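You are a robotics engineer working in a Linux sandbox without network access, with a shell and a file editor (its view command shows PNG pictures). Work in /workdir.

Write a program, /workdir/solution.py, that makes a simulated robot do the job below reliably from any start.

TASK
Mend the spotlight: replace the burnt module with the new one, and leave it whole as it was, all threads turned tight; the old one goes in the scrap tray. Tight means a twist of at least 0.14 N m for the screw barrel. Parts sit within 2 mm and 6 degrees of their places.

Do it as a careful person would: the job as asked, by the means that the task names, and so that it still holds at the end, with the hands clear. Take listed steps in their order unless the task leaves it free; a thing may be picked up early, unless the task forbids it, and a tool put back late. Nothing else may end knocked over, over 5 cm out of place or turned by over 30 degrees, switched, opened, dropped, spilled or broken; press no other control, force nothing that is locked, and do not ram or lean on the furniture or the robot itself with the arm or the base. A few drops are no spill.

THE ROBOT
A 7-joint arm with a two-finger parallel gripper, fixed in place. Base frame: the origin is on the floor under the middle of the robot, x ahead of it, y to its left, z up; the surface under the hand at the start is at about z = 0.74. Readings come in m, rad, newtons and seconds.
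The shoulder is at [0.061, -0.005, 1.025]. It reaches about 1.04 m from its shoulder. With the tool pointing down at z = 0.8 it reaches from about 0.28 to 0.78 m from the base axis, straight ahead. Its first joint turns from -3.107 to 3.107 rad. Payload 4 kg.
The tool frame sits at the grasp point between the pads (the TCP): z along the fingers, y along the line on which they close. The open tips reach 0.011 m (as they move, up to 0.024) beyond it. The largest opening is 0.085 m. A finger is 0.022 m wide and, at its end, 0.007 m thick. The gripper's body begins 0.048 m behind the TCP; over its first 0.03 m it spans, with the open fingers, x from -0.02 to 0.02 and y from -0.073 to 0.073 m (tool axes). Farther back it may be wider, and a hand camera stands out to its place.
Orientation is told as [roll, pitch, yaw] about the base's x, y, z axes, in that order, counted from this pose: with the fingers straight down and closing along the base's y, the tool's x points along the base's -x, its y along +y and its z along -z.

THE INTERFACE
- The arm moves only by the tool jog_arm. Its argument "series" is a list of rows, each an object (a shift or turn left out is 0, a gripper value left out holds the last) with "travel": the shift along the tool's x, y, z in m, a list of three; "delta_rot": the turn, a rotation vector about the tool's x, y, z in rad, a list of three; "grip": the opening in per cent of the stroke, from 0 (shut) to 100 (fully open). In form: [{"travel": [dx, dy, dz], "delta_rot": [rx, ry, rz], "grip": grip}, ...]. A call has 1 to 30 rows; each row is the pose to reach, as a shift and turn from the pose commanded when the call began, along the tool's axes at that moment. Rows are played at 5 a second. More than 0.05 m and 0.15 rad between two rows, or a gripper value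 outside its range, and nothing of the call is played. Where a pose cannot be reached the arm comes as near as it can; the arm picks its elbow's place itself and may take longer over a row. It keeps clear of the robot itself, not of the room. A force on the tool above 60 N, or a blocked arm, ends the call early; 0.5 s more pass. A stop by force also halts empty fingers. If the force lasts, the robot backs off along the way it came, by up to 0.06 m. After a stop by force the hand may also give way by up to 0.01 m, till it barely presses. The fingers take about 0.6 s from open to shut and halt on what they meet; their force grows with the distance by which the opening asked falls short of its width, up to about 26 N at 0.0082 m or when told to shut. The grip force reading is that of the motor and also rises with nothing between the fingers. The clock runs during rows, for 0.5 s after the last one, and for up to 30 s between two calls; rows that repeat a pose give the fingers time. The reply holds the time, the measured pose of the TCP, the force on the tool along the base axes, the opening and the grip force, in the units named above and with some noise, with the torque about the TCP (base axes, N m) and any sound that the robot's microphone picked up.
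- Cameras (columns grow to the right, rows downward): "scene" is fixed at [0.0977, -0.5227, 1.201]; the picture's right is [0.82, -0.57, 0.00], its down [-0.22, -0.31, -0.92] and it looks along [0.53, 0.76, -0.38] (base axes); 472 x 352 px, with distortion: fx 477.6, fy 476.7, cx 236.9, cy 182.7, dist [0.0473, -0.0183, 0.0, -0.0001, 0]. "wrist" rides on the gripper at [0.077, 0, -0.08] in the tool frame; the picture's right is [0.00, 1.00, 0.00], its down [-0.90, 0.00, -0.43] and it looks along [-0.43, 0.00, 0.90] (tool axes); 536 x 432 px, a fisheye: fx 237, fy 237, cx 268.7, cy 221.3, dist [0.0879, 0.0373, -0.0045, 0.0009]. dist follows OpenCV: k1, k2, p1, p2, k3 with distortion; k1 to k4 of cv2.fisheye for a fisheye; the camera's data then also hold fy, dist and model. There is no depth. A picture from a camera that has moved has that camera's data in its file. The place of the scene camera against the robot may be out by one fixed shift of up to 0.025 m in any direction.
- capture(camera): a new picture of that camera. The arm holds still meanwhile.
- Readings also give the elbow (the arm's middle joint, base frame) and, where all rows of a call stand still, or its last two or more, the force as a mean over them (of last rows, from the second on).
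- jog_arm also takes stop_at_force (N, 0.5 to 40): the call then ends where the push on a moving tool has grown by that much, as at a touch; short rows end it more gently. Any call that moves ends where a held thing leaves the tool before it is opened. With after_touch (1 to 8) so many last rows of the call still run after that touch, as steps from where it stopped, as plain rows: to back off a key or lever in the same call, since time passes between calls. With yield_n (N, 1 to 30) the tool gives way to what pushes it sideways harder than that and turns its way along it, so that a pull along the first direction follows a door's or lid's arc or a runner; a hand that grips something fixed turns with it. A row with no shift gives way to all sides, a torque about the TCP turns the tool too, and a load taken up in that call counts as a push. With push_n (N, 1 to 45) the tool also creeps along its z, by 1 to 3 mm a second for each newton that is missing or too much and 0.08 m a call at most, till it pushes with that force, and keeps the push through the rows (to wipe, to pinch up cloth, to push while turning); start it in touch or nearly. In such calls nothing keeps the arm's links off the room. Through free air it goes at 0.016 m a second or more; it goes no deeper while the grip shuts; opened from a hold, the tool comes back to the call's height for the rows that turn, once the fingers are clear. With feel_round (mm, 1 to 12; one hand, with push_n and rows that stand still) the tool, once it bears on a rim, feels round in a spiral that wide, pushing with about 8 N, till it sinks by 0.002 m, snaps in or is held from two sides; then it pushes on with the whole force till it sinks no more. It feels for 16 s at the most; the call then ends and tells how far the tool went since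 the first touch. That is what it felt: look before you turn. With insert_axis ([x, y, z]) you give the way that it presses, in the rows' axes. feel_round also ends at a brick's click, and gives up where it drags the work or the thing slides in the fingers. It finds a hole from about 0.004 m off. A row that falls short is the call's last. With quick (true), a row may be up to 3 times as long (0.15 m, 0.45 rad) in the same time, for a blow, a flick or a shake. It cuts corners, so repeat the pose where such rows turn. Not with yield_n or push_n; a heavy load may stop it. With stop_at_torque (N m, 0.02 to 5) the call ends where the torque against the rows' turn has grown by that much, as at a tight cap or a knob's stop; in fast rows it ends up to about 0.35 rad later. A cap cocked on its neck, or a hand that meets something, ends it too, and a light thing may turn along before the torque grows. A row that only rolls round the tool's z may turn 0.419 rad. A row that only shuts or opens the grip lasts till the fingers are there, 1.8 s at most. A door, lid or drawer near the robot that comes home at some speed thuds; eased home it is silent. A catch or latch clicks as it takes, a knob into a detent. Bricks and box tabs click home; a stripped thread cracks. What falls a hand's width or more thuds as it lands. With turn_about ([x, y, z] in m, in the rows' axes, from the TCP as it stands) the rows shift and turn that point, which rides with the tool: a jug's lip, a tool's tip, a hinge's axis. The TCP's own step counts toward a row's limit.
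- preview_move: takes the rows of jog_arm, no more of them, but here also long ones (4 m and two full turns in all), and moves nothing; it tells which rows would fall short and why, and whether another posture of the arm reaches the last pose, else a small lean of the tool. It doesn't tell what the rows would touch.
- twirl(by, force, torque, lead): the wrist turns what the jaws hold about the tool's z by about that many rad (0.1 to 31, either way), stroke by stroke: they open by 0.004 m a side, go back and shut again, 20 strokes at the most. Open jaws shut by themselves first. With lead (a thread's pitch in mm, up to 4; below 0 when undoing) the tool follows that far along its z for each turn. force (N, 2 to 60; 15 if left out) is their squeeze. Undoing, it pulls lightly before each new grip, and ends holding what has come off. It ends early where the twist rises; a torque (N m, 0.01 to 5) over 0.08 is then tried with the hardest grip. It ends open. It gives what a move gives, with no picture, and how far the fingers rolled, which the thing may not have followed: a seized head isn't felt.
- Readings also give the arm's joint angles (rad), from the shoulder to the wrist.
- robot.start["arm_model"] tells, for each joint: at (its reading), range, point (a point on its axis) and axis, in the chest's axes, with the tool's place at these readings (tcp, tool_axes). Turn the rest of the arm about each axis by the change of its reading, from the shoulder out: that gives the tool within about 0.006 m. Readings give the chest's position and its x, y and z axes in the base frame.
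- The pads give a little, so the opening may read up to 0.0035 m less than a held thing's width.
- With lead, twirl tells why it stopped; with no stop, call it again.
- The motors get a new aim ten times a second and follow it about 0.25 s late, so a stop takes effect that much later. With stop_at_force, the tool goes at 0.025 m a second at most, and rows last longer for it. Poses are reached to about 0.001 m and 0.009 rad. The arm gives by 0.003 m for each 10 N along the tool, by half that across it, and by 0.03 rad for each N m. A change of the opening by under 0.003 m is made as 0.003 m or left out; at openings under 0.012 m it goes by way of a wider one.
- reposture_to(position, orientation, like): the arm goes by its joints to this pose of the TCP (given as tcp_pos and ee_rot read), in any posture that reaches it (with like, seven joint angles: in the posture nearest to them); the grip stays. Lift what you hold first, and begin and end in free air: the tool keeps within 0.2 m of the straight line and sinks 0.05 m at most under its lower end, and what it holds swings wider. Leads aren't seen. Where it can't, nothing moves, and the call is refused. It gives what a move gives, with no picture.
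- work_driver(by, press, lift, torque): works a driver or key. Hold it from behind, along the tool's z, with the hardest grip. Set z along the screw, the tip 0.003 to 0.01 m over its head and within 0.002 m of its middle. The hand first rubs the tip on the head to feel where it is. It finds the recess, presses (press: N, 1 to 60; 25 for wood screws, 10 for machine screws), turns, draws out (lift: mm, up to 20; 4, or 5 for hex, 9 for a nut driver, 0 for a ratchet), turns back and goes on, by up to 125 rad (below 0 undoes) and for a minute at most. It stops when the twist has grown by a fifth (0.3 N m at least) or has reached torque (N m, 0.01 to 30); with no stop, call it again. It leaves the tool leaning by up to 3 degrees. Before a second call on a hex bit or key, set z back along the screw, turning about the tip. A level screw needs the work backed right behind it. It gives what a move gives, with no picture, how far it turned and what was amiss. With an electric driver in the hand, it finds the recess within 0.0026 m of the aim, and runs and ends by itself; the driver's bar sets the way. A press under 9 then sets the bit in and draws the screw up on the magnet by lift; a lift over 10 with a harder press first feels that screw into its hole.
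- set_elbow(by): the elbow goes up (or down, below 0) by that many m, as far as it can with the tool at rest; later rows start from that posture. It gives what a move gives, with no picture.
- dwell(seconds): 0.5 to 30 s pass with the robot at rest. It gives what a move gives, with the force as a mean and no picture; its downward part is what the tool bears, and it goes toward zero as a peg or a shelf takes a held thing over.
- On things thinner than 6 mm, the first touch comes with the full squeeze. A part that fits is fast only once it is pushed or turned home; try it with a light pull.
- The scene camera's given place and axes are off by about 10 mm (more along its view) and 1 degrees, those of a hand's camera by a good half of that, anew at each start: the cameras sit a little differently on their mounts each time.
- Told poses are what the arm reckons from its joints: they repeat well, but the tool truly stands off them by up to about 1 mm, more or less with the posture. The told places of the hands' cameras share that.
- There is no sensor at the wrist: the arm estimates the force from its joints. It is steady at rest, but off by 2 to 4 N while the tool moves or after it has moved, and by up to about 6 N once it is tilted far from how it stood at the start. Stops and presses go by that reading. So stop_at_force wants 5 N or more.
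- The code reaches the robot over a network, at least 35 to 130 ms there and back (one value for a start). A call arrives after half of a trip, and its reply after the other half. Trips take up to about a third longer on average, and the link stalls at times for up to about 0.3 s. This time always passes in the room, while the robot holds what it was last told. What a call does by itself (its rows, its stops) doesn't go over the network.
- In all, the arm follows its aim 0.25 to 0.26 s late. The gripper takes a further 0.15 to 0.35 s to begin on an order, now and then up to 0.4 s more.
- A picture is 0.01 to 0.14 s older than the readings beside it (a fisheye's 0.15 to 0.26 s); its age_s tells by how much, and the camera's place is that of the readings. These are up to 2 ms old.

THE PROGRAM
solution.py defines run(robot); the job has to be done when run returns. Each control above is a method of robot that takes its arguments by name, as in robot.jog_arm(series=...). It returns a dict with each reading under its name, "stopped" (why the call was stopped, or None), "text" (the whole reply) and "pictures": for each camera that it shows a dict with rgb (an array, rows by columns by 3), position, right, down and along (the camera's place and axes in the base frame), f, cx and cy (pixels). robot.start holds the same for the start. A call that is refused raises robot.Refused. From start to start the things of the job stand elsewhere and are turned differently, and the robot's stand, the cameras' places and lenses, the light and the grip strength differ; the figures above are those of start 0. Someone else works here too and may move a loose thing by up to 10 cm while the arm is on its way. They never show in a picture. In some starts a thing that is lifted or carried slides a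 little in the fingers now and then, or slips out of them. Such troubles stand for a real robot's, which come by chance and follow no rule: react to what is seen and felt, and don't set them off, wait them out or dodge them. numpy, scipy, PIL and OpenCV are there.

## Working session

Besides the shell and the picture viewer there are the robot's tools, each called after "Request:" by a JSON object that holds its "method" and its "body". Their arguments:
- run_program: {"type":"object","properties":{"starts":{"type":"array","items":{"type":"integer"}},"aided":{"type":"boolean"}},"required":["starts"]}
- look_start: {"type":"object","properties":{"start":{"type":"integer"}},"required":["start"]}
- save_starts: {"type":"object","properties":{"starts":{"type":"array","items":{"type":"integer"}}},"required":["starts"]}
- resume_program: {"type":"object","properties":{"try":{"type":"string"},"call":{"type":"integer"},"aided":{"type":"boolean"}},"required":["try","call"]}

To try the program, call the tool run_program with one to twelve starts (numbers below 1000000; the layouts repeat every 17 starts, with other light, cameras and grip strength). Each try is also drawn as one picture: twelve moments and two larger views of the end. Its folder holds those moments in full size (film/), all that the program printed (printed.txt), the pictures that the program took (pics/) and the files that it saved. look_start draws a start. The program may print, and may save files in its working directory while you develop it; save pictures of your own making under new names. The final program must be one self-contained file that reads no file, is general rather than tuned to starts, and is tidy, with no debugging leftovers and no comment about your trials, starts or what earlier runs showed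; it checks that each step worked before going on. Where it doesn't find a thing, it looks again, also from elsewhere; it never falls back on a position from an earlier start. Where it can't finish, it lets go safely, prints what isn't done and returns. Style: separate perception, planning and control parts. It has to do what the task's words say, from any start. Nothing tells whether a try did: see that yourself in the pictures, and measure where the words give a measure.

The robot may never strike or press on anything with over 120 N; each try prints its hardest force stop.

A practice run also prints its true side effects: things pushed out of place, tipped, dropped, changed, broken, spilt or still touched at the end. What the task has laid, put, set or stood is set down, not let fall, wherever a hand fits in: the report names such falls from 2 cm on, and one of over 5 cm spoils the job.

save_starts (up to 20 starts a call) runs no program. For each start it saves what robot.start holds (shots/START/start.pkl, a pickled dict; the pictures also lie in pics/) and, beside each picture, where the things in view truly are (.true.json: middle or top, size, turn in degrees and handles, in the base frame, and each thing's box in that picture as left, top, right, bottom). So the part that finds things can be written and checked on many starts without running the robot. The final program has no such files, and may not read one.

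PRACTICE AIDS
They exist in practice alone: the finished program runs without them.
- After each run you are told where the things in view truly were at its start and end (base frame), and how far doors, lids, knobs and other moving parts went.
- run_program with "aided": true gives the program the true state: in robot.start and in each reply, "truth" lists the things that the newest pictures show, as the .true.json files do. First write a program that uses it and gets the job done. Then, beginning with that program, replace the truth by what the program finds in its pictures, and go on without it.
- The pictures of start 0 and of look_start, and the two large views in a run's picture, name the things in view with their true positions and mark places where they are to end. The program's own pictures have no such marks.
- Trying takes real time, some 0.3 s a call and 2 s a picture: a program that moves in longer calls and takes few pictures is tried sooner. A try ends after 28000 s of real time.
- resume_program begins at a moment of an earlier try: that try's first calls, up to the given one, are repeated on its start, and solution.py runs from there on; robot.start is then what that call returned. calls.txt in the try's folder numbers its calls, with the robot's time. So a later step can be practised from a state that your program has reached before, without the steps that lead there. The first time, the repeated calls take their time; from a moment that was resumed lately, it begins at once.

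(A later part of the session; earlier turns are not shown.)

```bash
cd /workdir && sed -n 1,330p src/d_control.py
```

```text
# =================================================================================================
# Control
# =================================================================================================

TOUCH = 6.0             # the force that ends a careful move
STROKE = 3.0            # one turn of the wrist in tightening
TIGHT = 0.25            # the twist that has to be felt at the end, well over the 0.14 N m asked for
TIGHTENING_GRIP = 22.0
ATTEMPTS = 5


class Mishap(Exception):
    """A step went wrong in a way that may be put right."""


class Blocked(Mishap):
    """A part has to be moved aside first."""

    def __init__(self, part):
        super().__init__(f"the {part.name} is in the way")
        self.part = part


class Failure(Exception):
    """The job can't go on."""


class Arm:
    """Moves to poses in the base frame, and keeps the latest readings."""

    def __init__(self, robot):
        self.robot = robot
        self.sounds = []
        self._note(robot.start)
        self.aim = self.pose

    def _note(self, reply):
        self.reply = reply
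        self.pose = Pose(reply["tcp_pos"], Rotation.from_euler("xyz", reply["ee_rot"]).as_matrix() @ FINGERS_DOWN)
        self.opening = reply["gripper_width"]
        if reply.get("heard"):
            self.sounds.append(str(reply["heard"]))

    @property
    def halt(self):
        """Why the last move ended early."""
        return (self.reply["stopped"] or "out of reach").split(";")[0]

    def heard(self, sound):
        return any(sound in entry for entry in self.sounds)

    def _play(self, poses, opening=None, **stops):
        """Run through poses, five a second; tell whether the last one was reached."""
        rows = []
        for pose in poses:
            shift, rotation = self.aim.step_to(pose)
            rows.append({"travel": shift.round(7).tolist(), "delta_rot": rotation.round(7).tolist()})
            if opening is not None:
                rows[-1]["grip"] = float(np.clip(100 * opening / FULLY_OPEN, 0, 100))
        self._note(self.robot.jog_arm(series=rows, **stops))
        arrived = not self.reply["stopped"] and "out of reach" not in self.reply["text"]
        self.aim = poses[-1] if arrived else self.pose
        return arrived

    def _follow(self, goal, shares, **options):
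        start = self.aim
        shift, rotation = start.step_to(goal)
        poses = [start.nudged(shift * share, rotation * share) for share in shares]
        return all(self._play(poses[i:i + 28], **options) for i in range(0, len(poses), 28))

    def unfold(self, goal):
        """Take up an elbow-up posture with the fingers down."""
        bearing = np.arctan2(goal.p[1], goal.p[0] - SHOULDER[0])
        posture = [bearing, 0.4, 0.0, 1.3, 0.0, 1.45, np.pi - bearing + goal.yaw]
        self._note(self.robot.reposture_to(position=goal.p.tolist(), orientation=[0.0, 0.0, float(goal.yaw)],
                                           like=[float(angle) for angle in posture]))
        self.aim = self.pose

    def glide(self, goal, opening=None):
        """Move through free air, easing in and out."""
        goal = pulled_in(goal)
        shift, rotation = self.aim.step_to(goal)
        count = 2 + int(max(np.linalg.norm(shift) / 0.028, np.linalg.norm(rotation) / 0.09))
        shares = (1 - np.cos(np.pi * np.arange(1, count + 1) / count)) / 2
        if not self._follow(goal, [*shares, 1.0], opening=opening):
            raise Mishap(f"a move ended early ({self.halt})")
        shift, rotation = self.aim.step_to(self.pose)
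        if np.linalg.norm(shift) < 0.004:
            self.aim = self.aim.nudged(shift / 4, rotation / 4)

    def creep(self, goal, speed, force=None, turn_speed=0.1):
        """Move slowly, until the push grows by the force if one is given; tell whether it got there."""
        shift, rotation = self.aim.step_to(goal)
        count = 1 + int(5 * max(np.linalg.norm(shift) / speed, np.linalg.norm(rotation) / turn_speed))
        stops = {"stop_at_force": force} if force else {}
        return self._follow(pulled_in(goal), np.arange(1, count + 1) / count, **stops)

    def roll_to(self, roll, speed, lead=0.0):
        """Turn about the tool's own z, advancing by the lead for each radian; tell how far it turned."""
        start = wrist_roll(self.aim)
        count = 1 + int(5 * abs(roll - start) / speed)
        self._play([self.aim.nudged((0.0, 0.0, lead * angle), (0.0, 0.0, angle))
                    for angle in (roll - start) * np.arange(1, count + 1) / count])
        return wrist_roll(self.aim) - start

    def grip(self, opening):
        self._play([self.aim], opening)

    def wait(self, seconds=0.5):
        self._note(self.robot.dwell(seconds=seconds))

    def twist(self):
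        """The torque about the vertical, as a mean at rest."""
        first = self.reply["torque"][2]
        self.wait()
        return (first + self.reply["torque"][2]) / 2


class Mender:
    """The skills that the job is made of. Each checks its result and raises if it is wrong."""

    def __init__(self, robot):
        self.arm, self.eye, self.world = Arm(robot), Eye(robot), World()
        self.held = None        # the part in the hand
        self.hold = None        # its pose in the tool frame
        self.slides = 0         # how often it has been seen to slide

    # ----- looking

    def look(self):
        """A view of the room from where the hand is; what it holds is measured too."""
        picture = self.eye.picture(self.arm.pose)
        if not self.held:
            return self.eye.view(picture, self.arm.opening)
        if self.arm.opening < self.held.span(self.hold) - 0.006:
            raise Mishap(f"the {self.held.name} has left the fingers")
        match, slid = self.eye.find_in_hand(picture, self.held, self.hold)
        if slid and match.support > DIMLY_SEEN:
            self.slides += np.linalg.norm(match.pose.p - self.hold.p) > 0.0005
            self.hold = match.pose
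        return self.eye.view(picture, self.arm.opening, [self.hold.apply(self.held.box)])

    def look_twice(self, place, z):
        """Two views from high up, a little apart, which tell real things from printed ones."""
        views = []
        for side in (0.035, -0.035):
            self.travel(pointing_down(place, z).shifted(y=side))
            views.append(self.look())
        return views

    def calibrate(self):
        self.arm.unfold(pointing_down(LOOKOUTS[0], LOOKOUT_Z))
        self.arm.grip(FULLY_OPEN)
        for place in LOOKOUTS:
            if self.eye.calibrate([view.picture for view in self.look_twice(place, LOOKOUT_Z)]):
                return
        raise Failure("the fingers can't be made out in the wrist camera")

    def survey(self):
        """Find the spotlight, the new module and the tray."""
        world = self.world
        self.calibrate()
        levels = {BARREL: BARREL.level, NEW_MODULE: STAND_LEVEL, TRAY: TRAY.level}
        best = dict.fromkeys(levels, RECOGNISED)
        for place in LOOKOUTS:
            doubtful = [thing for thing in levels if best[thing] < BEYOND_DOUBT]
            if not doubtful:
                break
            views = self.look_twice(place, LOOKOUT_Z)
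            world.overviews += views
            for thing in doubtful:
                near = upright(place, world.bench + levels[thing], WORK_YAW)
                match = search_level(thing, views, near, 0.45)
                if match.support > best[thing]:
                    best[thing], world.places[thing] = match.support, match.pose.at_height(near.z)
        missing = [thing.name for thing in levels if thing not in world.places]
        if missing:
            raise Failure("there is no " + " and no ".join(missing) + " in sight")
        world.lamp = world.places[BARREL].shifted(z=BODY.level - BARREL.level)
        world.stand = world.places[NEW_MODULE]
        views = self.look_twice(world.lamp.p[:2] - (0.16, 0.0), world.bench + 0.22)
        self.eye.calibrate([view.picture for view in views])
        world.overviews = views + world.overviews

    def allow_lean(self, thing, views, match):
        """A level match, or for a part that has fallen, a leaning one if that fits better."""
        return search_leaning(thing, views, match) if thing.name == self.world.fallen else match

    def sightings(self, things):
        """Guesses of which of its guises a thing has, and where: as it was last, then as it shows from high up."""
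        world, part = self.world, things[0]
        last = world.places.get(world.guise(part)) or world.seat(part)
        fallen = part.name == world.fallen
        if not fallen:
            yield world.guise(part), last
        near = pulled_in(pointing_down(last.p, LOOKOUT_Z)).p
        for place, z in [(near, world.bench + 0.22)] + [(place, LOOKOUT_Z) for place in LOOKOUTS]:
            views = self.look_twice(place, z)
            world.overviews += views
            found = []
            for thing, top in [(thing, top) for thing in things for top in world.resting_heights(thing)]:
                level = search_level(thing, views, last.at_height(top), 0.35, taken=world.taken(thing))
                match = self.allow_lean(thing, views, level)
                pose = match.pose.at_height(max(match.pose.z, world.bench + thing.height) if fallen else top)
                if match.support > BEYOND_DOUBT and thing is part and not fallen:
                    yield thing, pose
                elif match.support > RECOGNISED:
                    found.append((0.3 * pose.tilt - match.support, thing, pose))
            yield from (entry[1:] for entry in sorted(found, key=lambda entry: entry[0]))
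            if part is not TRAY and apart(last.p, world.lamp.p) < 0.04:
                yield from ((part, world.seat(part).shifted(z=rise)) for rise in (0.0, 0.0045, 0.009))

    def sight(self, thing, guess):
        """Look straight down on a thing near a guessed pose: its pose, levelled, or None; and the view."""
        for _ in range(3):
            self.travel(viewpoint(guess.p, max(self.clear_height(), guess.z + 0.04)))
            view = self.look()
            match = self.allow_lean(thing, [view], search_level(thing, [view], guess, 0.02, ON_LEVEL))
            if match.support < RECOGNISED:
                break
            if apart(match.pose.p, guess.p) < 0.012:
                return upright(match.pose.p, match.pose.z, match.pose.yaw), view
            guess = match.pose
        return None, view

    def notice_moves(self, view):
        """Bring the places of the parked parts up to date, in case someone has moved one."""
        world = self.world
        for part in world.parked:
            last = world.places[part]
            support = fit(part, [view], last, ON_LEVEL).support
            if support > BEYOND_DOUBT or world.fallen and not view.sees(view.project(last.p)):
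                continue
            match = search_level(part, [view], last, 0.12, ON_LEVEL, world.taken(part))
            if match.support > BEYOND_DOUBT and apart(match.pose.p, last.p) > 0.01:
                world.places[part] = match.pose

    def locate(self, part):
        """A part's guise and pose, measured from above and from where it is about to be gripped.

        Where the second view is unclear, two sightings from above that agree will do.
        """
        world, earlier = self.world, None
        for thing, guess in self.sightings(guises(part)):
            pose, above = self.sight(thing, guess)
            if not pose:
                continue
            if thing.name == world.fallen == LENS.name:
                thing = FLIPPED_LENS if is_lens_flipped(above, pose) else LENS
            world.put(thing, pose)
            self.notice_moves(above)
            grasp = plan_grip(world, thing, pose)
            if not grasp:
                continue
            other = part_in_the_way(world, grasp)
            if other:
                raise Blocked(other)
            self.travel(grasp.tool.at_height(pose.z + 0.036), grasp.opening)
            views = [above, self.look()]
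            match = self.allow_lean(thing, views, fit(thing, views, pose, UPRIGHT, (6.0, 4.0, 2.5, 1.5, 1.5)))
            if match.support > RECOGNISED:
                if match.pose.z - thing.height > world.bench - 0.006:
                    return thing, world.note(thing, match.pose)
            elif earlier and np.linalg.norm(pose.p - earlier.p) < 0.0015:
                return thing, world.note(thing, pose)
            earlier = pose
        raise Failure(f"the {part.name} is nowhere in sight and in reach")

    def spot(self, thing):
        """Measure a thing from above, wherever it has got to; None if it doesn't show."""
        return next(filter(None, (self.sight(*guess)[0] for guess in self.sightings([thing]))), None)

    def locate_tray(self):
        pose = self.spot(TRAY)
        if not pose:
            raise Failure("the scrap tray is nowhere in sight")
        return self.world.note(TRAY, pose)

    def locate_seat(self, part):
        """Where a part belongs, measured on what it has to go onto."""
        world = self.world
        guide = world.stack[-1] if part.is_round else BODY
        pose = self.spot(guide)
        if not pose or abs(pose.z - world.seat(guide).z) > 0.003:
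            raise Mishap(f"the {guide.name} doesn't show where it belongs")
        moved = apart(pose.p, world.lamp.p) > 0.004
        if moved or guide is BODY:
            world.lamp = pose.at_height(world.lamp.z)
        earlier = world.lamp if moved or part in (NEW_MODULE, BARREL) else world.places[world.stack[-1]]
        level = part.level + (THREAD_LENGTH if part is BARREL else 0.0)
        return upright((pose.p + earlier.p) / 2, world.bench + level, world.lamp.yaw)

    # ----- carrying

    def clear_height(self):
        """The TCP height at which the fingers and their load pass over everything."""
        lowest = self.hold.apply(self.held.box)[:, 2].max() + self.held.height / 5 if self.held else 0.0
        return self.world.skyline + 0.014 + max(lowest, tip_reach(0.0))

    def travel(self, goal, opening=None):
        """Go up, across over everything, and down to a tool pose."""
        arm = self.arm
        if arm.aim.z < max(self.clear_height(), goal.z) - 0.004:
            arm.glide(arm.aim.at_height(max(self.clear_height(), goal.z)))
        over = goal.at_height(max(self.clear_height(), goal.z))
        arm.glide(over, opening)
        if goal.z < over.z - 1e-6 and not arm.creep(goal, 0.025, force=10.0):
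            raise Mishap(f"the way down ended early ({arm.halt})")

    def reach_round(self, part, pose):
        """Bring the open fingers down on either side of a part."""
        arm = self.arm
        grasp = plan_grip(self.world, part, pose)
        if not grasp:
            raise Failure(f"the {part.name} is out of reach")
        over = grasp.tool.at_height(pose.z + 0.03)
        if np.linalg.norm(arm.aim.step_to(over)[1]) < 0.1:
            arm.glide(over)
        else:
            self.travel(pointing_down(over.p, self.clear_height()))
            self.travel(over, grasp.opening)
        if not arm.creep(grasp.tool, 0.025, force=8.0) and arm.pose.z > grasp.tool.z + 0.004:
            raise Mishap(f"the fingers met something on their way to the {part.name}")

    def shut_on(self, part, pose):
        """Shut the fingers on a part that stands between them, and measure how it is held."""
        self.arm.grip(0.0)
        picture = self.eye.picture(self.arm.pose)
        expected = squared_by_pads(part, picture.tool.inverse() @ pose)
        if abs(self.arm.opening - part.span(expected)) > 0.004:
```

```bash
cd /workdir && sed -n 331,660p src/d_control.py
```

```text
            raise Mishap(f"the fingers didn't shut on the {part.name}")
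        match, _ = self.eye.find_in_hand(picture, part, expected)
        self.held = part
        self.hold = match.pose if match.support > DIMLY_SEEN else expected

    def pick(self, part):
        """Take a part from wherever and however it lies, undoing what holds it, and lift it clear."""
        arm, world = self.arm, self.world
        part, pose = self.locate(part)
        self.reach_round(part, pose)
        fastened = world.on_lamp(pose) and part in (BARREL, CLAMP)
        if fastened and part is BARREL:
            pose = self.unscrew(pose)
        self.shut_on(part, pose)
        if fastened and part is CLAMP:
            self.unsnap()
        start, before = arm.aim, fastened and self.look()
        arm.creep(start.shifted(z=0.012), 0.015)
        if fastened and body_rise(before, self.look(), world.lamp) > 0.0045:
            arm.creep(start, 0.01, force=10.0)
            self.let_go()
            raise Mishap(f"the {part.name} is still fast on the body")
        world.lift(part)
        for _ in range(3):
            arm.glide(arm.aim.at_height(max(arm.aim.z, self.clear_height())))
            self.look()
            if arm.aim.z > self.clear_height() - 0.004:
                break

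    def line_up(self, goal, height):
        """Bring the held part to rest at a height over a pose, however it sits in the fingers."""
        self.travel((goal @ self.hold.inverse()).shifted(z=height + self.held.height / 5))
        for _ in range(4):
            slides = self.slides
            view = self.look()
            if self.slides == slides:
                return view
            self.arm.glide((goal @ self.hold.inverse()).shifted(z=height + self.held.height / 5))
        raise Mishap(f"the {self.held.name} keeps sliding in the fingers")

    def lower(self, goal, beyond=0.006):
        """Lower the held part until it bears; tell how far over the goal it then is."""
        tool = goal @ self.hold.inverse()
        if self.arm.aim.z < tool.z + 0.02 or self.arm.creep(tool.shifted(z=0.008), 0.025, force=8.0):
            self.arm.creep(tool.shifted(z=-beyond), 0.0075, force=TOUCH)
        self.look()
        height = (self.arm.pose @ self.hold).z - goal.z
        if height < 0.0012 - beyond:
            raise Mishap(f"nothing bears the {self.held.name}")
        return height

    def let_go(self):
        """Open the fingers round the held part; tell where it was left."""
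        part, pose = self.held, self.arm.pose @ self.hold
        self.held = None
        self.world.places[part] = pose
        self.arm.grip(part.span(self.hold) + JAW_PLAY)
        return pose

    def confirm(self, part, pose, tolerance):
        """Draw the fingers off a part, and check in a picture that it stands level near a pose."""
        self.arm.glide(self.arm.aim.at_height(pose.z + 0.036))
        match = search_level(part, [self.look()], pose, tolerance + 0.005, ON_LEVEL)
        if match.support < RECOGNISED or np.linalg.norm(match.pose.p - pose.p) > tolerance:
            raise Mishap(f"the {part.name} doesn't sit where it was put")
        self.world.places[part] = match.pose

    # ----- putting down

    def park(self):
        """Stand the held part on a bare spot of the bench."""
        part, world = self.held, self.world
        refused = []
        for spot in parking_spots(world, part):
            if len(refused) > 8 or any(apart(spot, other) < 0.05 for other in refused):
                continue
            goal = plan_setting(world, part, self.hold, upright(spot, world.bench + part.height, WORK_YAW), ANY_SPIN)
            self.travel(viewpoint(spot, self.clear_height()))
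            above = self.look()
            self.notice_moves(above)
            if goal and world.is_roomy(spot) and above.is_bare(spot, 0.05):
                break
            refused.append(spot)
        else:
            raise Failure(f"there is no bare spot for the {part.name}")
        self.line_up(goal, 0.012)
        if all(self.lower(goal, 0.03) > (0.015 if part.tumble else 0.003) for _ in range(2)):
            raise Mishap(f"something is under the {part.name}")
        self.confirm(part, self.let_go().at_height(goal.z), 0.015)

    def tumble(self, thing):
        """Take an overturned part in its lane with a slanted hand, and set it down with the opposite slant."""
        arm, world = self.arm, self.world
        grasp, end = plan_tumble(world, thing)
        self.travel(grasp.tool.shifted(z=0.008), grasp.opening)
        arm.creep(grasp.tool, 0.0075, force=TOUCH)
        self.shut_on(thing, grasp.pose)
        world.lift(thing)
        self.travel(end.shifted(z=0.012))
        arm.creep(end.shifted(z=-0.03), 0.0075, force=TOUCH)
        self.let_go()
        world.lose(thing, end.p)

    def scrap(self):
        """Lay the held old module in the tray."""
        for _ in range(ATTEMPTS):
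            tray = self.locate_tray()
            goal = plan_scrapping(self.world, self.hold)
            if not goal:
                raise Failure("the scrap tray is out of reach")
            match = fit(TRAY, [self.line_up(goal, 0.045)], tray, ON_LEVEL)
            if match.support > RECOGNISED and apart(match.pose.p, tray.p) < 0.004:
                break
        else:
            raise Failure("the scrap tray doesn't stay where it was seen")
        if self.lower(goal) > 0.012 and self.lower(goal) > 0.012:
            raise Mishap("something is in the way in the scrap tray")
        self.let_go()
        if not self.is_scrapped():
            raise Mishap("the burnt module doesn't show in the scrap tray")

    def is_scrapped(self):
        tray, z = self.locate_tray(), self.world.bench + TRAY_FLOOR + OLD_MODULE.height
        match = search_level(OLD_MODULE, [self.look()], tray.at_height(z), 0.06)
        inside = np.abs(tray.inverse().apply(match.pose.p)[:2]) < (TRAY.length / 2, TRAY.width / 2)
        return match.support > RECOGNISED and inside.all()

    def install(self):
        """Put the held part in its place on the spotlight, and fasten it if it is the kind."""
        part, world = self.held, self.world
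        seat = self.locate_seat(part)
        seat = plan_setting(world, part, self.hold, seat, ANY_SPIN if part.is_round else (0.0, np.pi))
        if not seat:
            raise Mishap(f"the {part.name} is held in a way that doesn't reach its place")
        self.arm.sounds.clear()
        misses = []
        while True:
            goal = seat.shifted(*likeliest_offset(misses))
            self.line_up(goal, part.entry + 0.007)
            if self.lower(goal, 0.004) < 0.003:
                break
            misses.append(self.arm.pose.apply(self.hold.p) - seat.p)
            if len(misses) > 15:
                raise Mishap(f"the {part.name} doesn't go into its place")
        if part is CLAMP:
            self.snap_home(seat)
        self.let_go()
        if part is BARREL:
            self.tighten()
        self.confirm(part, seat.at_height(world.bench + part.level), 0.002)
        first_top = world.bench_readings[BARREL] + BARREL.level
        if part is BARREL and all(self.locate(BARREL)[1].z > first_top + 0.0015 for _ in range(3)):
            raise Mishap("the screw barrel stands higher than it did")
        world.stack.append(part)

    # ----- the fastenings

    def unscrew(self, pose):
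        """Turn the barrel up off its thread, with a whole turn to spare; tell where it then stands."""
        arm = self.arm
        start, left = arm.aim, THREAD_ANGLE + 2 * np.pi
        rest = min(wrist_roll(start), 2.4)
        for _ in range(14):
            arm.roll_to(rest + min(left, np.pi), 1.9)
            arm.grip(0.0)
            if abs(arm.opening - BARREL.width) > 0.004:
                raise Mishap("the fingers didn't shut on the screw barrel")
            left += arm.roll_to(rest, 1.2)
            arm.grip(BARREL.width + JAW_PLAY)
            if left < 0.05:
                arm.roll_to(rest, 1.9)
                arm.glide(start)
                return pose.at_height(self.world.bench + BARREL.level + THREAD_LENGTH)
        raise Mishap("the screw barrel doesn't turn")

    def unsnap(self):
        """Wiggle the held clamp until it pops off its pins; a straight pull would lift the lamp."""
        start = self.arm.aim
        self.arm.sounds.clear()
        for angle in (0.05, -0.05, 0.08, -0.08):
            self.arm.creep(start.nudged(rotation=(0.0, 0.0, angle)), 0.01)
            if self.arm.heard("pop"):
                break
        self.arm.creep(start, 0.01)

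    def snap_home(self, seat):
        """Press the held clamp down until it snaps onto its pins."""
        arm = self.arm
        resting = arm.aim.at_height(arm.pose.z)
        for depth in (0.013, 0.018, 0.023):
            if arm.heard("snap"):
                break
            arm.creep(resting.shifted(z=-depth), 0.01)
        snapped = arm.heard("snap")
        arm.sounds.clear()
        arm.creep(resting.at_height(arm.pose.z), 0.02)
        self.look()
        if arm.heard("pop") or not snapped and (arm.pose @ self.hold).z > seat.z + 0.0005:
            raise Mishap("the module clamp didn't snap home")

    def tighten(self):
        """Screw the barrel down until it stalls with a twist that is felt to be enough.

        The grip is light, so that the pads slip before the thread suffers; it grows only if they
        slip too soon. The torque reading drifts when the arm moves, so the twist is taken as its
        drop when the fingers open.
        """
        arm, world = self.arm, self.world
        start = pointing_down(world.lamp.p, world.seat(BARREL).z + 0.002 - BARREL.grip + tip_reach(BARREL.width))
        squeeze, wanted_force = 0.005, TIGHTENING_GRIP
        left, twists = THREAD_ANGLE + 0.4, [0.0]
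        for _ in range(22):
            arm.glide(start)
            arm.grip(BARREL.width - squeeze)
            left -= arm.roll_to(wrist_roll(start) + np.clip(left, 0.5, STROKE), 0.8, lead=0.0004)
            loaded, grip_force = arm.twist(), arm.reply["finger_force"]
            arm.grip(BARREL.width + JAW_PLAY)
            twists.append(loaded - arm.twist())
            arm.roll_to(wrist_roll(start), 1.9)
            if min(twists[-2:]) >= TIGHT:
                print(f"The screw barrel stalls at a twist of {np.mean(twists[-2:]):.2f} N m.")
                return
            if left < 0.1 and twists[-1] < TIGHT and np.mean(twists[-2:]) > TIGHT / 3:
                wanted_force += 4.0
            squeeze = np.clip(squeeze + (wanted_force - grip_force) * 0.00015, 0.004, 0.01)
        raise Mishap("the screw barrel doesn't come tight")

    # ----- whole steps

    def recover(self):
        """After a mishap: draw back, look round, and set down whatever is still in the hand."""
        arm = self.arm
        if "force" in arm.halt and not self.held:
            self.world.balked.append(arm.pose)
        arm.wait(1.0)
        if self.held and arm.opening < self.held.span(self.hold) - 0.006:
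            self.world.lose(self.held, arm.pose.p)
            self.held = None
        if not self.held:
            arm.grip(max(arm.opening + JAW_PLAY / 2, 0.04))
        self.travel(viewpoint(arm.aim.p, self.clear_height() + 0.06))
        self.notice_moves(self.look())
        if self.held:
            self.park()

    def fetch(self, part):
        """Pick a part up the right way up; one that has been overturned is tumbled until it is."""
        for _ in range(ATTEMPTS + 1):
            self.pick(part)
            thing = self.held
            if thing is part:
                return
            print(f"The {part.name} is overturned and has to be righted.")
            self.park()
            if off_lane(thing, self.world.places[thing]) < 0.2:
                self.tumble(thing)
        raise Failure(f"the {part.name} doesn't come upright")

    def move(self, part, put):
        """Pick a part up and put it somewhere, starting over after a mishap."""
        mishap = None
        for _ in range(ATTEMPTS):
            try:
                if isinstance(mishap, Blocked):
                    self.move(mishap.part, self.park)
                elif mishap:
                    self.recover()
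                self.fetch(part)
                put()
                return
            except Mishap as trouble:
                print(f"Trying again: {trouble}.")
                mishap = trouble
        raise Failure(f"the {part.name} couldn't be moved in {ATTEMPTS} attempts")

    def withdraw(self):
        """Take the hand up and away from the work."""
        self.arm.glide(self.arm.aim.at_height(max(self.arm.aim.z, self.clear_height() + 0.03)))
        self.arm.glide(pointing_down(LOOKOUTS[0], LOOKOUT_Z - 0.08))

    def finish(self):
        """Make sure that the burnt module is still in the tray, and leave the work."""
        if not self.is_scrapped():
            self.move(OLD_MODULE, self.scrap)
        self.withdraw()

    def set_down(self):
        """Lower whatever is still held until it bears, and let go of it there."""
        if self.held:
            self.arm.creep(self.arm.aim.at_height(self.world.bench), 0.025, force=TOUCH)
            self.let_go()

    def give_up(self):
        """Leave things safe: nothing in the hand, and the hand clear."""
        for step in (self.recover, self.set_down, self.withdraw):
            try:
                step()
            except (Mishap, Failure, self.arm.robot.Refused) as trouble:
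                print(f"While letting go: {trouble}.")


def run(robot):
    mender = Mender(robot)
    steps = [("find the spotlight, the new module and the scrap tray", mender.survey, ())]
    steps += [(f"take off the {part.name}", mender.move, (part, mender.park))
              for part in (BARREL, LENS, CUP, CLAMP)]
    steps += [("put the burnt module in the scrap tray", mender.move, (OLD_MODULE, mender.scrap))]
    steps += [(f"fit the {part.name}", mender.move, (part, mender.install))
              for part in (NEW_MODULE, CLAMP, CUP, LENS, BARREL)]
    steps += [("make the last check", mender.finish, ())]
    for index, (_, step, arguments) in enumerate(steps):
        try:
            step(*arguments)
        except (Mishap, Failure, robot.Refused) as trouble:
            print(f"Stopping: {trouble}.")
            mender.give_up()
            print("Not done: " + "; ".join(name for name, _, _ in steps[index:]) + ".")
            return
    print("The spotlight is mended and tight, and the burnt module is in the scrap tray.")
```

```bash
cd /workdir && cat dev/seg.sh dev/q1.py dev/rl.py src/z_debug.py dev/f_fall.py; dev/seg.sh 047_start119 225 290 170
```

```text
#!/bin/sh
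awk -v a=$2 -v b=$3 '{c=substr($2,2)+0} c>=a && c<=b' /workdir/runs/$1/log.txt | grep -v -E 'notice_moves|0\.1200 \(|-> 0\.00<0\.0|look_twice|search_leaning.* (1\.00|0\.9.)<.*->' | sed 's/  */ /g; s/(\.\.)//g; s/reflector //; s/frosted //; s/screw //; s/ T \[[^]]*\]//; s/jog_arm //' | cut -c1-${4:-170}
exec(open('/workdir/dev/o1.py').read())
def lastsight(run,c):
    r=None
    for l in open(f'/workdir/runs/{run}/log.txt'):
        m=re.search(r' c(\d+) .*= sight -> \(<(\S+) (\S+) (\S+) y(\S+) .* v(\d+)',l)
        if m and int(m.group(1))<=c: r=m
    return upright(np.array([float(r.group(k)) for k in (2,3)])/1000,float(r.group(4))/1000,np.radians(float(r.group(5)))),int(r.group(6))
if sys.argv[0].endswith('q1.py'):
  ims=[]
  for a in sys.argv[1:]:
    run,c=a.split(':'); p,i=lastsight(run,int(c)); print(run,F(p),i); ims.append(crop(getview(run,i),p.p,90))
  tile(ims,3)
"""Load views from the runs of the full program."""
import sys,glob,pickle,time,functools
exec(open('/workdir/src/a_head.py').read()+open('/workdir/src/b_perception.py').read()+open('/workdir/src/c_planning.py').read())
np.set_printoptions(precision=2,suppress=True,linewidth=200)
@functools.lru_cache(None)
def LOG(run): return pickle.load(open(f'/workdir/runs/{run}/log.pkl','rb'))
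def getview(run,i,blind=True,mount=None):
    e=LOG(run)[i]; l=e['last']
    tool=Pose(l['tcp_pos'],Rotation.from_euler('xyz',l['ee_rot']).as_matrix()@FINGERS_DOWN)
    p=Picture(dict(e['cam'],rgb=cv2.imread(f'/workdir/runs/{run}/p{i:03d}.png')[:,:,::-1]),tool)
    eye=Eye(None); eye.mount=Pose(*(mount or LOG(run)[-1]['mount']))
    v=eye.view(p,l['gripper_width']) if blind else View(p,p.tool@eye.mount)
    v.eye=eye; v.truth=e['truth']; v.last=l
    return v
def overlay(view,thing,pose,S=3,half=100,dots=True):
    c=view.project(pose.apply(np.array([0,0,-thing.height/3]))).round().astype(int); x0,y0=np.clip(c-half,0,[536-2*half,432-2*half])
    im=cv2.resize(view.picture.image[y0:y0+2*half,x0:x0+2*half,::-1].clip(0,255).astype(np.uint8),None,fx=S,fy=S,interpolation=cv2.INTER_CUBIC)
    o=thing.outline; f=view.facing(o,pose); u,n=view.trace(pose.apply(o.points[f]),o.tangents[f]@pose.R.T)
    if len(u) and dots:
      d,g=view.picture.nearest_edges(u,n,o.shades[f],1.5)
      for q,e,s,ok in zip(u,d,g,view.sees(u)&~look_up(view.picture.glare,u)): cv2.circle(im,tuple((((q-[x0,y0]+0.5)*S-0.5)*16).astype(int)),24,(255,0,0) if not ok else (0,255,0) if abs(e)<0.9 and s>3.5 else (0,0,255),-1,cv2.LINE_AA,4)
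    return im
def tile(ims,cols,out='/workdir/v/a.png'):
    while len(ims)%cols: ims.append(ims[0]*0)
    cv2.imwrite(out,np.vstack([np.hstack(ims[i:i+cols]) for i in range(0,len(ims),cols)]))
def F(x):
    if isinstance(x,Match): return f"{x.support:.2f}"+F(x.pose)
    return f"<{x.p[0]*1000:.1f} {x.p[1]*1000:.1f} {x.p[2]*1000:.1f} y{np.degrees(x.yaw):.1f} t{np.degrees(x.tilt):.1f}>"


# ---- development harness
import pickle as _pk, traceback as _tb, functools as _ft
np.set_printoptions(precision=4,suppress=True,linewidth=250)
_F=open('log.txt','w'); _S={'t':0,'n':0,'pic':-1,'d':0}; _P=[]
_print=print
def _log(*a): _print(f"{_S['t']:6.1f} c{_S['n']:<4}"+' '*_S['d'],*a,file=_F,flush=True)
def _fmt(x):
    if isinstance(x,Pose): return f"<{x.p[0]*1000:.1f} {x.p[1]*1000:.1f} {x.p[2]*1000:.1f} y{np.degrees(x.yaw):.1f} t{np.degrees(x.tilt):.1f}>"
    if isinstance(x,Match): return f"{x.support:.2f}{_fmt(x.pose)}"
    if isinstance(x,Grasp): return _fmt(x.tool)+f' o{x.opening*1000:.0f}'
    if isinstance(x,Thing): return x.name
    if isinstance(x,View): return f"v{x.picture.n}"
    if isinstance(x,Picture): return f"p{x.n}"
    if isinstance(x,(list,tuple)): return '('+' '.join(_fmt(y) for y in x[:4])+')' if len(x)<5 else '(..)'
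    if isinstance(x,float): return f"{x:.4f}"
    if isinstance(x,(Mender,Eye,Arm,World)): return ''
    if isinstance(x,np.ndarray) and x.size>6: return '[..]'
    if callable(x): return getattr(x,'__name__','f')
    return str(x)
def _wrap(f,enter=False,quiet=False):
    @_ft.wraps(f)
    def g(*a,**k):
        if enter: _log('>',f.__name__,*map(_fmt,a)); _S['d']+=1
        try: r=f(*a,**k)
        except (Mishap,Failure) as e:
            if not hasattr(e,'logged'): e.logged=1; _log('!! RAISE',f.__name__,e)
            raise
        finally: _S['d']-=enter
        if r is not None or not enter: _log('=',f.__name__,*([] if enter else map(_fmt,a)),'->',_fmt(r))
        return r
    return g
for _n in ('search_level','search_leaning','plan_tumble','is_lens_flipped','plan_grip','plan_setting','plan_scrapping','body_rise'):
    if _n in globals(): globals()[_n]=_wrap(globals()[_n])
for _n,_f in list(vars(Mender).items()):
    if callable(_f) and _n not in('__init__','look','travel','clear_height','sightings','allow_lean'): setattr(Mender,_n,_wrap(_f,True))
Eye.find_in_hand=_wrap(Eye.find_in_hand); Arm.twist=_wrap(Arm.twist)
_cal=Eye.calibrate
def _cal2(s,p):
    r=_cal(s,p); d=GIVEN_CAMERA.step_to(s.mount); _log('calibrate',r,d[0]*1000,np.degrees(d[1])); return r
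Eye.calibrate=_cal2
_fit=fit
def fit(*a,**k):
    import sys
    r=_fit(*a,**k); fr=sys._getframe(1)
    while fr.f_code.co_name.startswith('<'): fr=fr.f_back
    if not fr.f_code.co_name.startswith(('search','find_in_hand')): _log('  fit',_fmt(a[0]),_fmt(a[1]),_fmt(a[2]),'->',_fmt(r))
    return r
_pic=Eye.picture
def _pic2(s,tool):
    p=_pic(s,tool); p.n=_S['pic']; _P[-1]['mount']=(s.mount.p,s.mount.R); return p
Eye.picture=_pic2
class _Robot:
    def __init__(s,r): s._r=r; s.start=r.start; s.Refused=r.Refused; s.last=r.start
    def __getattr__(s,name):
        def call(**k):
            r=getattr(s._r,name)(**k); _S['n']+=1
            if name=='capture':
                _S['pic']+=1; p=r['pictures'][k['camera']]; cv2.imwrite(f"p{_S['pic']:03d}.png",p['rgb'][:,:,::-1]); t=r.get('truth')
                _P.append({'cam':{a:b for a,b in p.items() if a!='rgb'},'last':{a:b for a,b in s.last.items() if a not in('pictures','truth')},'truth':t and {x['name']:x for x in (t['things'] if isinstance(t,dict) else t)}})
            else:
                s.last=r; _S['t']=r['time']
                ex={a:b for a,b in k.items() if a!='series'}
                if ex or r['stopped'] or r.get('heard') or 'out of reach' in r['text'] or len(k.get('series',()))==1:
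                    _log('   .',name,ex if name=='jog_arm' else '',np.array(r['tcp_pos'])*1000,r['ee_rot'],'F',r['force'],'T',r['torque'],'w',r['gripper_width'],r['finger_force'],'HEARD '+str(r['heard']) if r.get('heard') else '',(r['stopped'] or '')[:90],'OUT OF REACH'*('out of reach' in r['text']))
            return r
        return call
_run=run
def run(robot):
    try: _run(_Robot(robot))
    except Exception as e: _log('!! CRASH',_tb.format_exc()); _print('CRASH',repr(e)[:80])
    finally: _pk.dump(_P,open('log.pkl','wb'))

import random as _rnd
_SALT='a'; _R=_rnd.Random(); _I={'n':-1,'count':None,'m':None,'depth':0}
def _things(r):
    t=r.get('truth'); t=t['things'] if isinstance(t,dict) else t
    return {x['name']:x for x in t}
_TN=lambda part:{'new module':'module'}.get(part.name,part.name)
def _where(a,part):
    t=None
    for cam in ('scene','wrist'):
        t=t or _things(a.robot.capture(camera=cam)).get(_TN(part))
    return t and (t['centre'],t['tilt'])
_tu=Mender.tumble
def _tu2(s,thing):
    _tu(s,thing); s.arm.wait(1.0); _log('!! TUMBLED',thing.name,_where(s.arm,thing))
Mender.tumble=_tu2
_mv=Mender.move
def _mv2(s,part,put):
    if not _I['depth']:
        if _I['n']<0: _R.seed(_SALT+str(s.eye.mount.p.tolist())); _I['which']=_R.sample(range(10),3)
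        _I['n']+=1; _I['m']=s; _I['count']=_R.choice([0,1,1,1,2]) if _I['n'] in _I['which'] else None
    _I['depth']+=1
    try: _mv(s,part,put)
    finally: _I['depth']-=1
Mender.move=_mv2
_gl=Arm.glide
def _gl2(a,goal,opening=None):
    m=_I['m']
    if m and m.held and _I['count'] is not None:
        _I['count']-=1
        if _I['count']<0:
            _I['count']=None; sh,ro=a.aim.step_to(pulled_in(goal))
            count=2+int(max(np.linalg.norm(sh)/0.028,np.linalg.norm(ro)/0.09)); shares=(1-np.cos(np.pi*np.arange(1,count+1)/count))/2
            k=_R.randrange(count+1); shares=[0,0,*shares,1,1,1][:k+4]
            rows=[{'travel':(sh*s).tolist(),'delta_rot':(ro*s).tolist(),'grip':0.0 if i<k else float(100*(a.opening+0.006)/0.085)} for i,s in enumerate(shares)]
            a._note(a.robot.jog_arm(series=rows)); a.aim=a.pose; a.wait(1.0); a.grip(0.0); a.wait(1.0)
            _log('!! DROP',m.held.name,'step',_I['n'],'from',a.pose.p,_where(a,m.held),'lamp',m.world.lamp.p[:2])
            raise Mishap('forced drop of the '+m.held.name)
    return _gl(a,goal,opening)
Arm.glide=_gl2
print=lambda *a: (_log('PRINT',*a),a[0].startswith(('Stop','The spot')) and _print(*a))
 394.9 c225 = find_in_hand p56 burnt module <0.4 -0.0 17.5 y-0.0 t180.0> -> (0.71<0.1 -0.2 17.3 y0.1 t180.0> False)
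 398.0 c228 = find_in_hand p57 burnt module <0.1 -0.2 17.3 y0.1 t180.0> -> (0.76<0.0 -0.1 17.4 y0.2 t180.0> False)
 398.0 c228 > scrap 
 398.0 c228 > locate_tray 
 398.0 c228 > spot scrap tray
 398.0 c228 > sight scrap tray <547.7 -114.9 770.0 y-113.9 t0.0>
 402.4 c230 . dwell [630.2 90.1 858.8] [-0.002, -0.002, -1.593] F [0.5, 0.7, 1.0] w 0.0336 0.0 
 403.6 c231 . {} [630.1 90.1 858.8] [-0.002, -0.002, -1.593] F [0.5, 0.7, 1.0] w 0.0 19.2 
 405.2 c232 . dwell [630.2 90.1 858.8] [-0.002, -0.002, -1.593] F [0.6, 0.7, 1.0] w 0.0 19.5 
 405.2 c233 !! DROP burnt module step 4 from [0.6302 0.0901 0.8588] ([0.641, 0.13, 0.814], 0) lamp [0.6418 0.1284]
 405.2 c233 !! RAISE sight forced drop of the burnt module
 405.2 c233 PRINT Trying again: forced drop of the burnt module.
 405.2 c233 > recover 
 407.0 c234 . dwell [630.1 90.1 858.8] [-0.002, -0.002, -1.593] F [0.5, 0.7, 1.0] w 0.0 19.8 
 408.2 c235 . {} [630.2 90. 858.8] [-0.002, -0.002, -1.593] F [0.5, 0.7, 1.1] w 0.04 0.0 
 411.5 c238 fit barrel (v59) <497.6 104.2 805.2 y-90.0 t0.0> -> 0.96<497.9 104.0 804.8 y-90.0 t0.0>
 411.5 c238 fit lens (v59) <526.3 223.2 752.3 y-90.0 t0.0> -> 0.00<526.3 223.2 752.3 y-90.0 t0.0>
 411.5 c238 fit cup (v59) <421.7 194.3 770.4 y-89.9 t0.0> -> 1.00<423.1 192.8 770.4 y-89.9 t0.0>
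 411.5 c238 fit module clamp (v59) <437.6 -1.8 748.1 y-89.9 t0.0> -> 0.98<437.9 -2.3 748.0 y-89.8 t0.0>
 411.5 c238 > fetch burnt module
 411.5 c238 > pick burnt module
 411.5 c238 > locate burnt module
 416.8 c243 = search_level burnt module (v60 v61) <630.1 90.1 742.1 y-90.0 t0.0> 0.3500 -> 0.67<646.2 118.0 738.6 y179.4 t0.0>
 416.8 c243 = search_leaning burnt module (v60 v61) 0.67<646.2 118.0 738.6 y179.4 t0.0> -> 0.67<646.2 118.0 738.6 y179.4 t0.0>
 416.8 c243 = search_level burnt module (v60 v61) <630.1 90.1 761.0 y-90.0 t0.0> 0.3500 -> 0.67<645.9 118.1 743.1 y179.3 t0.0>
 416.8 c243 = search_leaning burnt module (v60 v61) 0.67<645.9 118.1 743.1 y179.3 t0.0> -> 0.67<645.9 118.1 743.1 y179.3 t0.0>
 416.8 c243 > sight burnt module <646.2 118.0 742.1 y179.4 t0.0>
 420.0 c245 = search_level burnt module (v62) <646.2 118.0 742.1 y179.4 t0.0> 0.0200  -> 0.43<647.7 119.0 742.0 y-90.8 t0.0>
 420.0 c245 = search_leaning burnt module (v62) 0.43<647.7 119.0 742.0 y-90.8 t0.0> -> 0.43<647.7 119.0 742.0 y-90.8 t0.0>
 420.0 c245 = sight -> (None v62)
 420.0 c245 > sight burnt module <645.9 118.1 743.1 y179.3 t0.0>
 421.5 c247 = search_level burnt module (v63) <645.9 118.1 743.1 y179.3 t0.0> 0.0200  -> 0.46<635.0 114.5 743.1 y178.4 t0.0>
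 421.5 c247 = search_leaning burnt module (v63) 0.46<635.0 114.5 743.1 y178.4 t0.0> -> 0.46<635.0 114.5 743.1 y178.4 t0.0>
 421.5 c247 = sight -> (None v63)
 429.0 c252 = search_level burnt module (v64 v65) <630.1 90.1 742.1 y-90.0 t0.0> 0.3500 -> 0.76<606.7 98.0 753.4 y-88.4 t0.0>
 429.0 c252 = search_leaning burnt module (v64 v65) 0.76<606.7 98.0 753.4 y-88.4 t0.0> -> 0.76<606.7 98.0 753.4 y-88.4 t0.0>
 429.0 c252 = search_level burnt module (v64 v65) <630.1 90.1 761.0 y-90.0 t0.0> 0.3500 -> 0.76<604.6 103.6 764.0 y-88.5 t0.0>
 429.0 c252 = search_leaning burnt module (v64 v65) 0.76<604.6 103.6 764.0 y-88.5 t0.0> -> 0.76<604.6 103.6 764.0 y-88.5 t0.0>
 429.0 c252 > sight burnt module <606.7 98.0 753.4 y-88.4 t0.0>
 433.1 c254 = search_level burnt module (v66) <606.7 98.0 753.4 y-88.4 t0.0> 0.0200  -> 0.48<612.1 94.0 753.4 y-180.0 t0.0>
 433.1 c254 = search_leaning burnt module (v66) 0.48<612.1 94.0 753.4 y-180.0 t0.0> -> 0.48<612.1 94.0 753.4 y-180.0 t0.0>
 433.1 c254 = sight -> (None v66)
 433.1 c254 > sight burnt module <604.6 103.6 764.0 y-88.5 t0.0>
 434.8 c256 = search_level burnt module (v67) <604.6 103.6 764.0 y-88.5 t0.0> 0.0200  -> 0.50<612.5 96.2 764.0 y178.8 t0.0>
 434.8 c256 = search_leaning burnt module (v67) 0.50<612.5 96.2 764.0 y178.8 t0.0> -> 0.50<612.5 96.2 764.0 y178.8 t0.0>
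 434.8 c256 = sight -> (None v67)
 441.5 c261 = search_level burnt module (v68 v69) <630.1 90.1 742.1 y-90.0 t0.0> 0.3500 -> 0.89<606.2 154.7 753.7 y-89.4 t0.0>
 441.5 c261 = search_leaning burnt module (v68 v69) 0.89<606.2 154.7 753.7 y-89.4 t0.0> -> 0.89<606.2 154.7 753.7 y-89.4 t0.0>
 441.5 c261 = search_level burnt module (v68 v69) <630.1 90.1 761.0 y-90.0 t0.0> 0.3500 -> 0.55<665.0 90.1 767.9 y179.3 t0.0>
 441.5 c261 = search_leaning burnt module (v68 v69) 0.55<665.0 90.1 767.9 y179.3 t0.0> -> 0.79<665.4 89.8 765.8 y-179.0 t16.5>
 441.5 c261 > sight burnt module <606.2 154.7 753.7 y-89.4 t0.0>
 445.5 c263 = search_level burnt module (v70) <606.2 154.7 753.7 y-89.4 t0.0> 0.0200  -> 0.50<607.2 158.5 753.7 y-89.3 t0.0>
 445.5 c263 = search_leaning burnt module (v70) 0.50<607.2 158.5 753.7 y-89.3 t0.0> -> 0.50<607.2 158.5 753.7 y-89.3 t0.0>
 445.5 c263 = sight -> (None v70)
 445.5 c263 > sight burnt module <665.4 89.8 765.8 y-179.0 t16.5>
 447.8 c265 = search_level burnt module (v71) <665.4 89.8 765.8 y-179.0 t16.5> 0.0200  -> 0.54<671.9 104.1 765.9 y-89.8 t0.0>
 447.8 c265 = search_leaning burnt module (v71) 0.54<671.9 104.1 765.9 y-89.8 t0.0> -> 0.54<671.9 104.1 765.9 y-89.8 t0.0>
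 447.8 c265 = sight -> (None v71)
 456.7 c270 = search_level burnt module (v72 v73) <630.1 90.1 742.1 y-90.0 t0.0> 0.3500 -> 0.45<597.3 356.1 741.9 y-176.0 t0.0>
 456.7 c270 = search_leaning burnt module (v72 v73) 0.45<597.3 356.1 741.9 y-176.0 t0.0> -> 0.45<597.3 356.1 741.9 y-176.0 t0.0>
 456.7 c270 = search_level burnt module (v72 v73) <630.1 90.1 761.0 y-90.0 t0.0> 0.3500 -> 0.45<594.9 358.7 752.5 y-174.2 t0.0>
 456.7 c270 = search_leaning burnt module (v72 v73) 0.45<594.9 358.7 752.5 y-174.2 t0.0> -> 0.45<594.9 358.7 752.5 y-174.2 t0.0>
 471.6 c278 = search_level burnt module (v76 v77) <630.1 90.1 742.1 y-90.0 t0.0> 0.3500 -> 0.68<607.6 297.8 746.7 y-0.4 t0.0>
 471.6 c278 = search_leaning burnt module (v76 v77) 0.68<607.6 297.8 746.7 y-0.4 t0.0> -> 0.68<607.6 297.8 746.7 y-0.4 t0.0>
 471.6 c278 = search_level burnt module (v76 v77) <630.1 90.1 761.0 y-90.0 t0.0> 0.3500 -> 0.62<616.1 140.7 766.8 y-90.5 t0.0>
 471.6 c278 = search_leaning burnt module (v76 v77) 0.62<616.1 140.7 766.8 y-90.5 t0.0> -> 0.62<616.1 140.7 766.8 y-90.5 t0.0>
 471.6 c278 > sight burnt module <607.6 297.8 746.7 y-0.4 t0.0>
 476.2 c280 = search_level burnt module (v78) <607.6 297.8 746.7 y-0.4 t0.0> 0.0200  -> 0.57<597.6 308.1 747.2 y178.1 t0.0>
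 476.2 c280 = search_leaning burnt module (v78) 0.57<597.6 308.1 747.2 y178.1 t0.0> -> 0.76<597.7 306.9 749.0 y175.7 t20.5>
 477.8 c282 = search_level burnt module (v79) <597.7 306.9 749.0 y175.7 t20.5> 0.0200  -> 0.64<597.9 308.5 749.8 y178.4 t0.0>
 477.8 c282 = search_leaning burnt module (v79) 0.64<597.9 308.5 749.8 y178.4 t0.0> -> 0.81<607.0 308.4 751.5 y-177.3 t19.5>
 477.8 c282 = sight -> (<607.0 308.4 751.5 y-177.3 t0.0> v79)
 477.8 c282 fit barrel (v79) <497.6 104.2 805.2 y-90.0 t0.0> -> 0.00<497.6 104.2 805.2 y-90.0 t0.0>
 477.8 c282 fit lens (v79) <526.3 223.2 752.3 y-90.0 t0.0> -> 1.00<527.0 223.3 752.4 y-90.0 t0.0>
 477.8 c282 fit cup (v79) <421.7 194.3 770.4 y-89.9 t0.0> -> 0.95<422.3 194.3 770.4 y-89.9 t0.0>
 477.8 c282 fit module clamp (v79) <437.6 -1.8 748.1 y-89.9 t0.0> -> 0.00<437.6 -1.8 748.1 y-89.9 t0.0>
 477.8 c282 = plan_grip burnt module <607.0 308.4 751.5 y-177.3 t0.0> -> <607.0 308.4 768.4 y-87.3 t180.0> o52
 477.8 c282 = plan_grip burnt module <607.0 308.4 751.5 y-177.3 t0.0> ([0.4217 0.1943 0.7704]) -> <607.0 308.4 768.4 y-87.3 t180.0> o52
 477.8 c282 = plan_grip burnt module <607.0 308.4 751.5 y-177.3 t0.0> ([0.4976 0.1042 0.8052]) -> <607.0 308.4 768.4 y-87.3 t180.0> o52
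 483.6 c284 . {'stop_at_force': 10.0} [607.3 308.4 787.3] [-0.002, -0.002, -1.527] F [0.0, 1.9, 1.8] w 0.052 0.0 
 483.6 c285 fit burnt module (v79 v80) <607.0 308.4 751.5 y-177.3 t0.0> -> 0.55<607.0 308.4 752.9 y-179.4 t0.0>
 483.6 c285 = search_leaning burnt module (v79 v80) 0.55<607.0 308.4 752.9 y-179.4 t0.0> -> 0.55<607.0 308.4 752.9 y-179.4 t0.0>
 483.6 c285 !! RAISE locate the burnt module is nowhere in sight and in reach
 483.6 c285 PRINT Stopping: the burnt module is nowhere in sight and in reach.
 483.6 c285 > give_up 
 483.6 c285 > recover 
 485.5 c286 . dwell [607.3 308.4 787.5] [-0.002, -0.002, -1.527] F [0.0, 1.9, 1.7] w 0.052 0.0 
 486.6 c287 . {} [607.3 308.4 787.5] [-0.002, -0.002, -1.527] F [0.0, 1.9, 1.8] w 0.0588 0.1 
 490.2 c290 fit barrel (v81) <497.6 104.2 805.2 y-90.0 t0.0> -> 0.00<497.6 104.2 805.2 y-90.0 t0.0>
 490.2 c290 fit lens (v81) <526.3 223.2 752.3 y-90.0 t0.0> -> 0.92<527.0 223.0 752.4 y-90.0 t0.0>
 490.2 c290 fit cup (v81) <421.7 194.3 770.4 y-89.9 t0.0> -> 0.98<422.4 194.1 770.5 y-89.9 t0.0>
 490.2 c290 fit module clamp (v81) <437.6 -1.8 748.1 y-89.9 t0.0> -> 0.00<437.6 -1.8 748.1 y-89.9 t0.0>
 490.2 c290 > set_down 
 490.2 c290 > withdraw 
```

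```bash
cd /workdir && dev/seg.sh 047_start122 243 282 150 | grep -v -E 'search_level|search_leaning|fit (barrel|lens|module|burnt)' | head -60; python3 dev/q1.py 047_start122:262 047_start129:110
```

```text
 349.4 c243 !! DROP cup step 7 from [0.6541 0.0407 0.887 ] ([0.622, 0.064, 0.755], 58) lamp [0.692 0.0802]
 349.4 c243 !! RAISE sight forced drop of the cup
 349.4 c243 PRINT Trying again: forced drop of the cup.
 349.4 c243 > recover 
 351.1 c244 . dwell [654.1 40.7 887. ] [-0.002, 0.0, -1.571] F [-2.8, 1.6, -1.3] w 0.0 20.3 
 352.4 c245 . {} [654.1 40.7 887. ] [-0.002, 0.0, -1.571] F [-2.7, 1.6, -1.3] w 0.0401 0.0 
 355.6 c248 > fetch cup
 355.6 c248 > pick cup
 355.6 c248 > locate cup
 360.5 c253 > sight cup <624.4 73.4 783.9 y70.1 t0.0>
 392.3 c255 = sight -> (<625.0 73.7 783.6 y71.2 t0.0> v79)
 392.3 c255 fit cup (v79) <625.0 73.7 783.6 y71.2 t0.0> -> 0.95<625.0 73.7 783.3 y71.2 t0.0>
 392.3 c255 = plan_grip cup <625.0 73.7 783.6 y71.2 t0.0> -> <625.0 73.7 776.3 y-108.8 t180.0> o60
 392.3 c255 = plan_grip cup <625.0 73.7 783.6 y71.2 t0.0> ([0.547 0.0561 0.8064]) -> <625.0 73.7 776.3 y-108.8 t180.0> o60
 396.9 c257 . {'stop_at_force': 10.0} [625.3 73.7 819. ] [0.002, 0.0, -1.899] F [-0.4, 0.9, 0.2] w 0.06 0.0 
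 396.9 c258 fit cup (v79 v80) <625.0 73.7 783.6 y71.2 t0.0> -> 0.77<625.0 73.6 783.1 y71.0 t0.0>
 396.9 c258 = locate -> (cup <628.3 71.9 782.1 y77.2 t10.0>)
 396.9 c258 > reach_round cup <628.3 71.9 782.1 y77.2 t10.0>
 396.9 c258 = plan_grip cup <628.3 71.9 782.1 y77.2 t10.0> -> <627.2 72.4 774.9 y-102.8 t170.0> o60
 405.5 c262 . {'stop_at_force': 10.0} [630.1 71.9 817.7] [-0.155, 0.035, -1.8] F [-1.0, -1.4, 8.2] w 0.0608 1.4 
 406.6 c263 . {'stop_at_force': 8.0} [627.9 72.4 814.9] [-0.161, 0.033, -1.801] F [-2.7, -0.4, 1.9] w 0.0604 0.0 stopped in row 3: the force on the to
 406.6 c263 !! RAISE reach_round the fingers met something on their way to the cup
 406.6 c263 PRINT Trying again: the fingers met something on their way to the cup.
 406.6 c263 > recover 
 408.3 c264 . dwell [627.1 72.5 815.3] [-0.166, 0.03, -1.8] F [-1.4, 0.8, 3.4] w 0.06 0.0 
 409.5 c265 . {} [626.6 72. 813.6] [-0.166, 0.03, -1.8] F [-3.1, 1.3, 2.1] w 0.0673 0.1 
 413.1 c268 fit cup (v81) <628.3 71.9 782.1 y77.2 t10.0> -> 0.96<628.2 71.7 781.9 y77.3 t10.0>
 413.1 c268 > fetch cup
 413.1 c268 > pick cup
 413.1 c268 > locate cup
 418.3 c273 > sight cup <624.1 73.7 783.9 y68.3 t0.0>
 450.3 c275 = sight -> (<625.0 73.6 783.5 y70.6 t0.0> v84)
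 450.3 c275 fit cup (v84) <625.0 73.6 783.5 y70.6 t0.0> -> 0.94<625.0 73.5 783.2 y70.6 t0.0>
 450.3 c275 = plan_grip cup <625.0 73.6 783.5 y70.6 t0.0> -> <625.0 73.6 776.3 y-109.4 t180.0> o60
 450.3 c275 = plan_grip cup <625.0 73.6 783.5 y70.6 t0.0> ([0.547 0.0561 0.8064]) -> <625.0 73.6 776.3 y-109.4 t180.0> o60
 455.0 c277 . {'stop_at_force': 10.0} [624.4 73.3 818.5] [-0.003, 0.002, -1.911] F [-1.5, 0.3, 0.9] w 0.06 0.2 
 455.0 c278 fit cup (v84 v85) <625.0 73.6 783.5 y70.6 t0.0> -> 0.74<625.0 73.5 783.2 y70.7 t0.0>
 455.0 c278 = locate -> (cup <625.0 73.5 783.2 y70.7 t0.0>)
 455.0 c278 > reach_round cup <625.0 73.5 783.2 y70.7 t0.0>
 455.0 c278 = plan_grip cup <625.0 73.5 783.2 y70.7 t0.0> -> <625.0 73.5 775.9 y-109.3 t180.0> o60
 458.1 c280 . {'stop_at_force': 8.0} [629.4 72.2 813.2] [0.021, 0.007, -1.91] F [-1.8, 1.6, 2.1] w 0.0604 0.5 stopped in row 4: the force on the tool 
 458.1 c280 !! RAISE reach_round the fingers met something on their way to the cup
 458.1 c280 PRINT Trying again: the fingers met something on their way to the cup.
 458.1 c280 > recover 
 459.7 c281 . dwell [629.3 72.2 813.2] [0.021, 0.007, -1.908] F [-1.7, 2.1, 2.5] w 0.0604 0.2 
 460.9 c282 . {} [628.4 71.7 812.4] [0.014, 0.0, -1.909] F [-2.1, -0.2, 0.9] w 0.0676 0.0 
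047_start122 <625.0 73.7 783.6 y71.2 t0.0> 79
047_start129 <591.2 180.0 858.1 y-90.0 t0.0> 16
```

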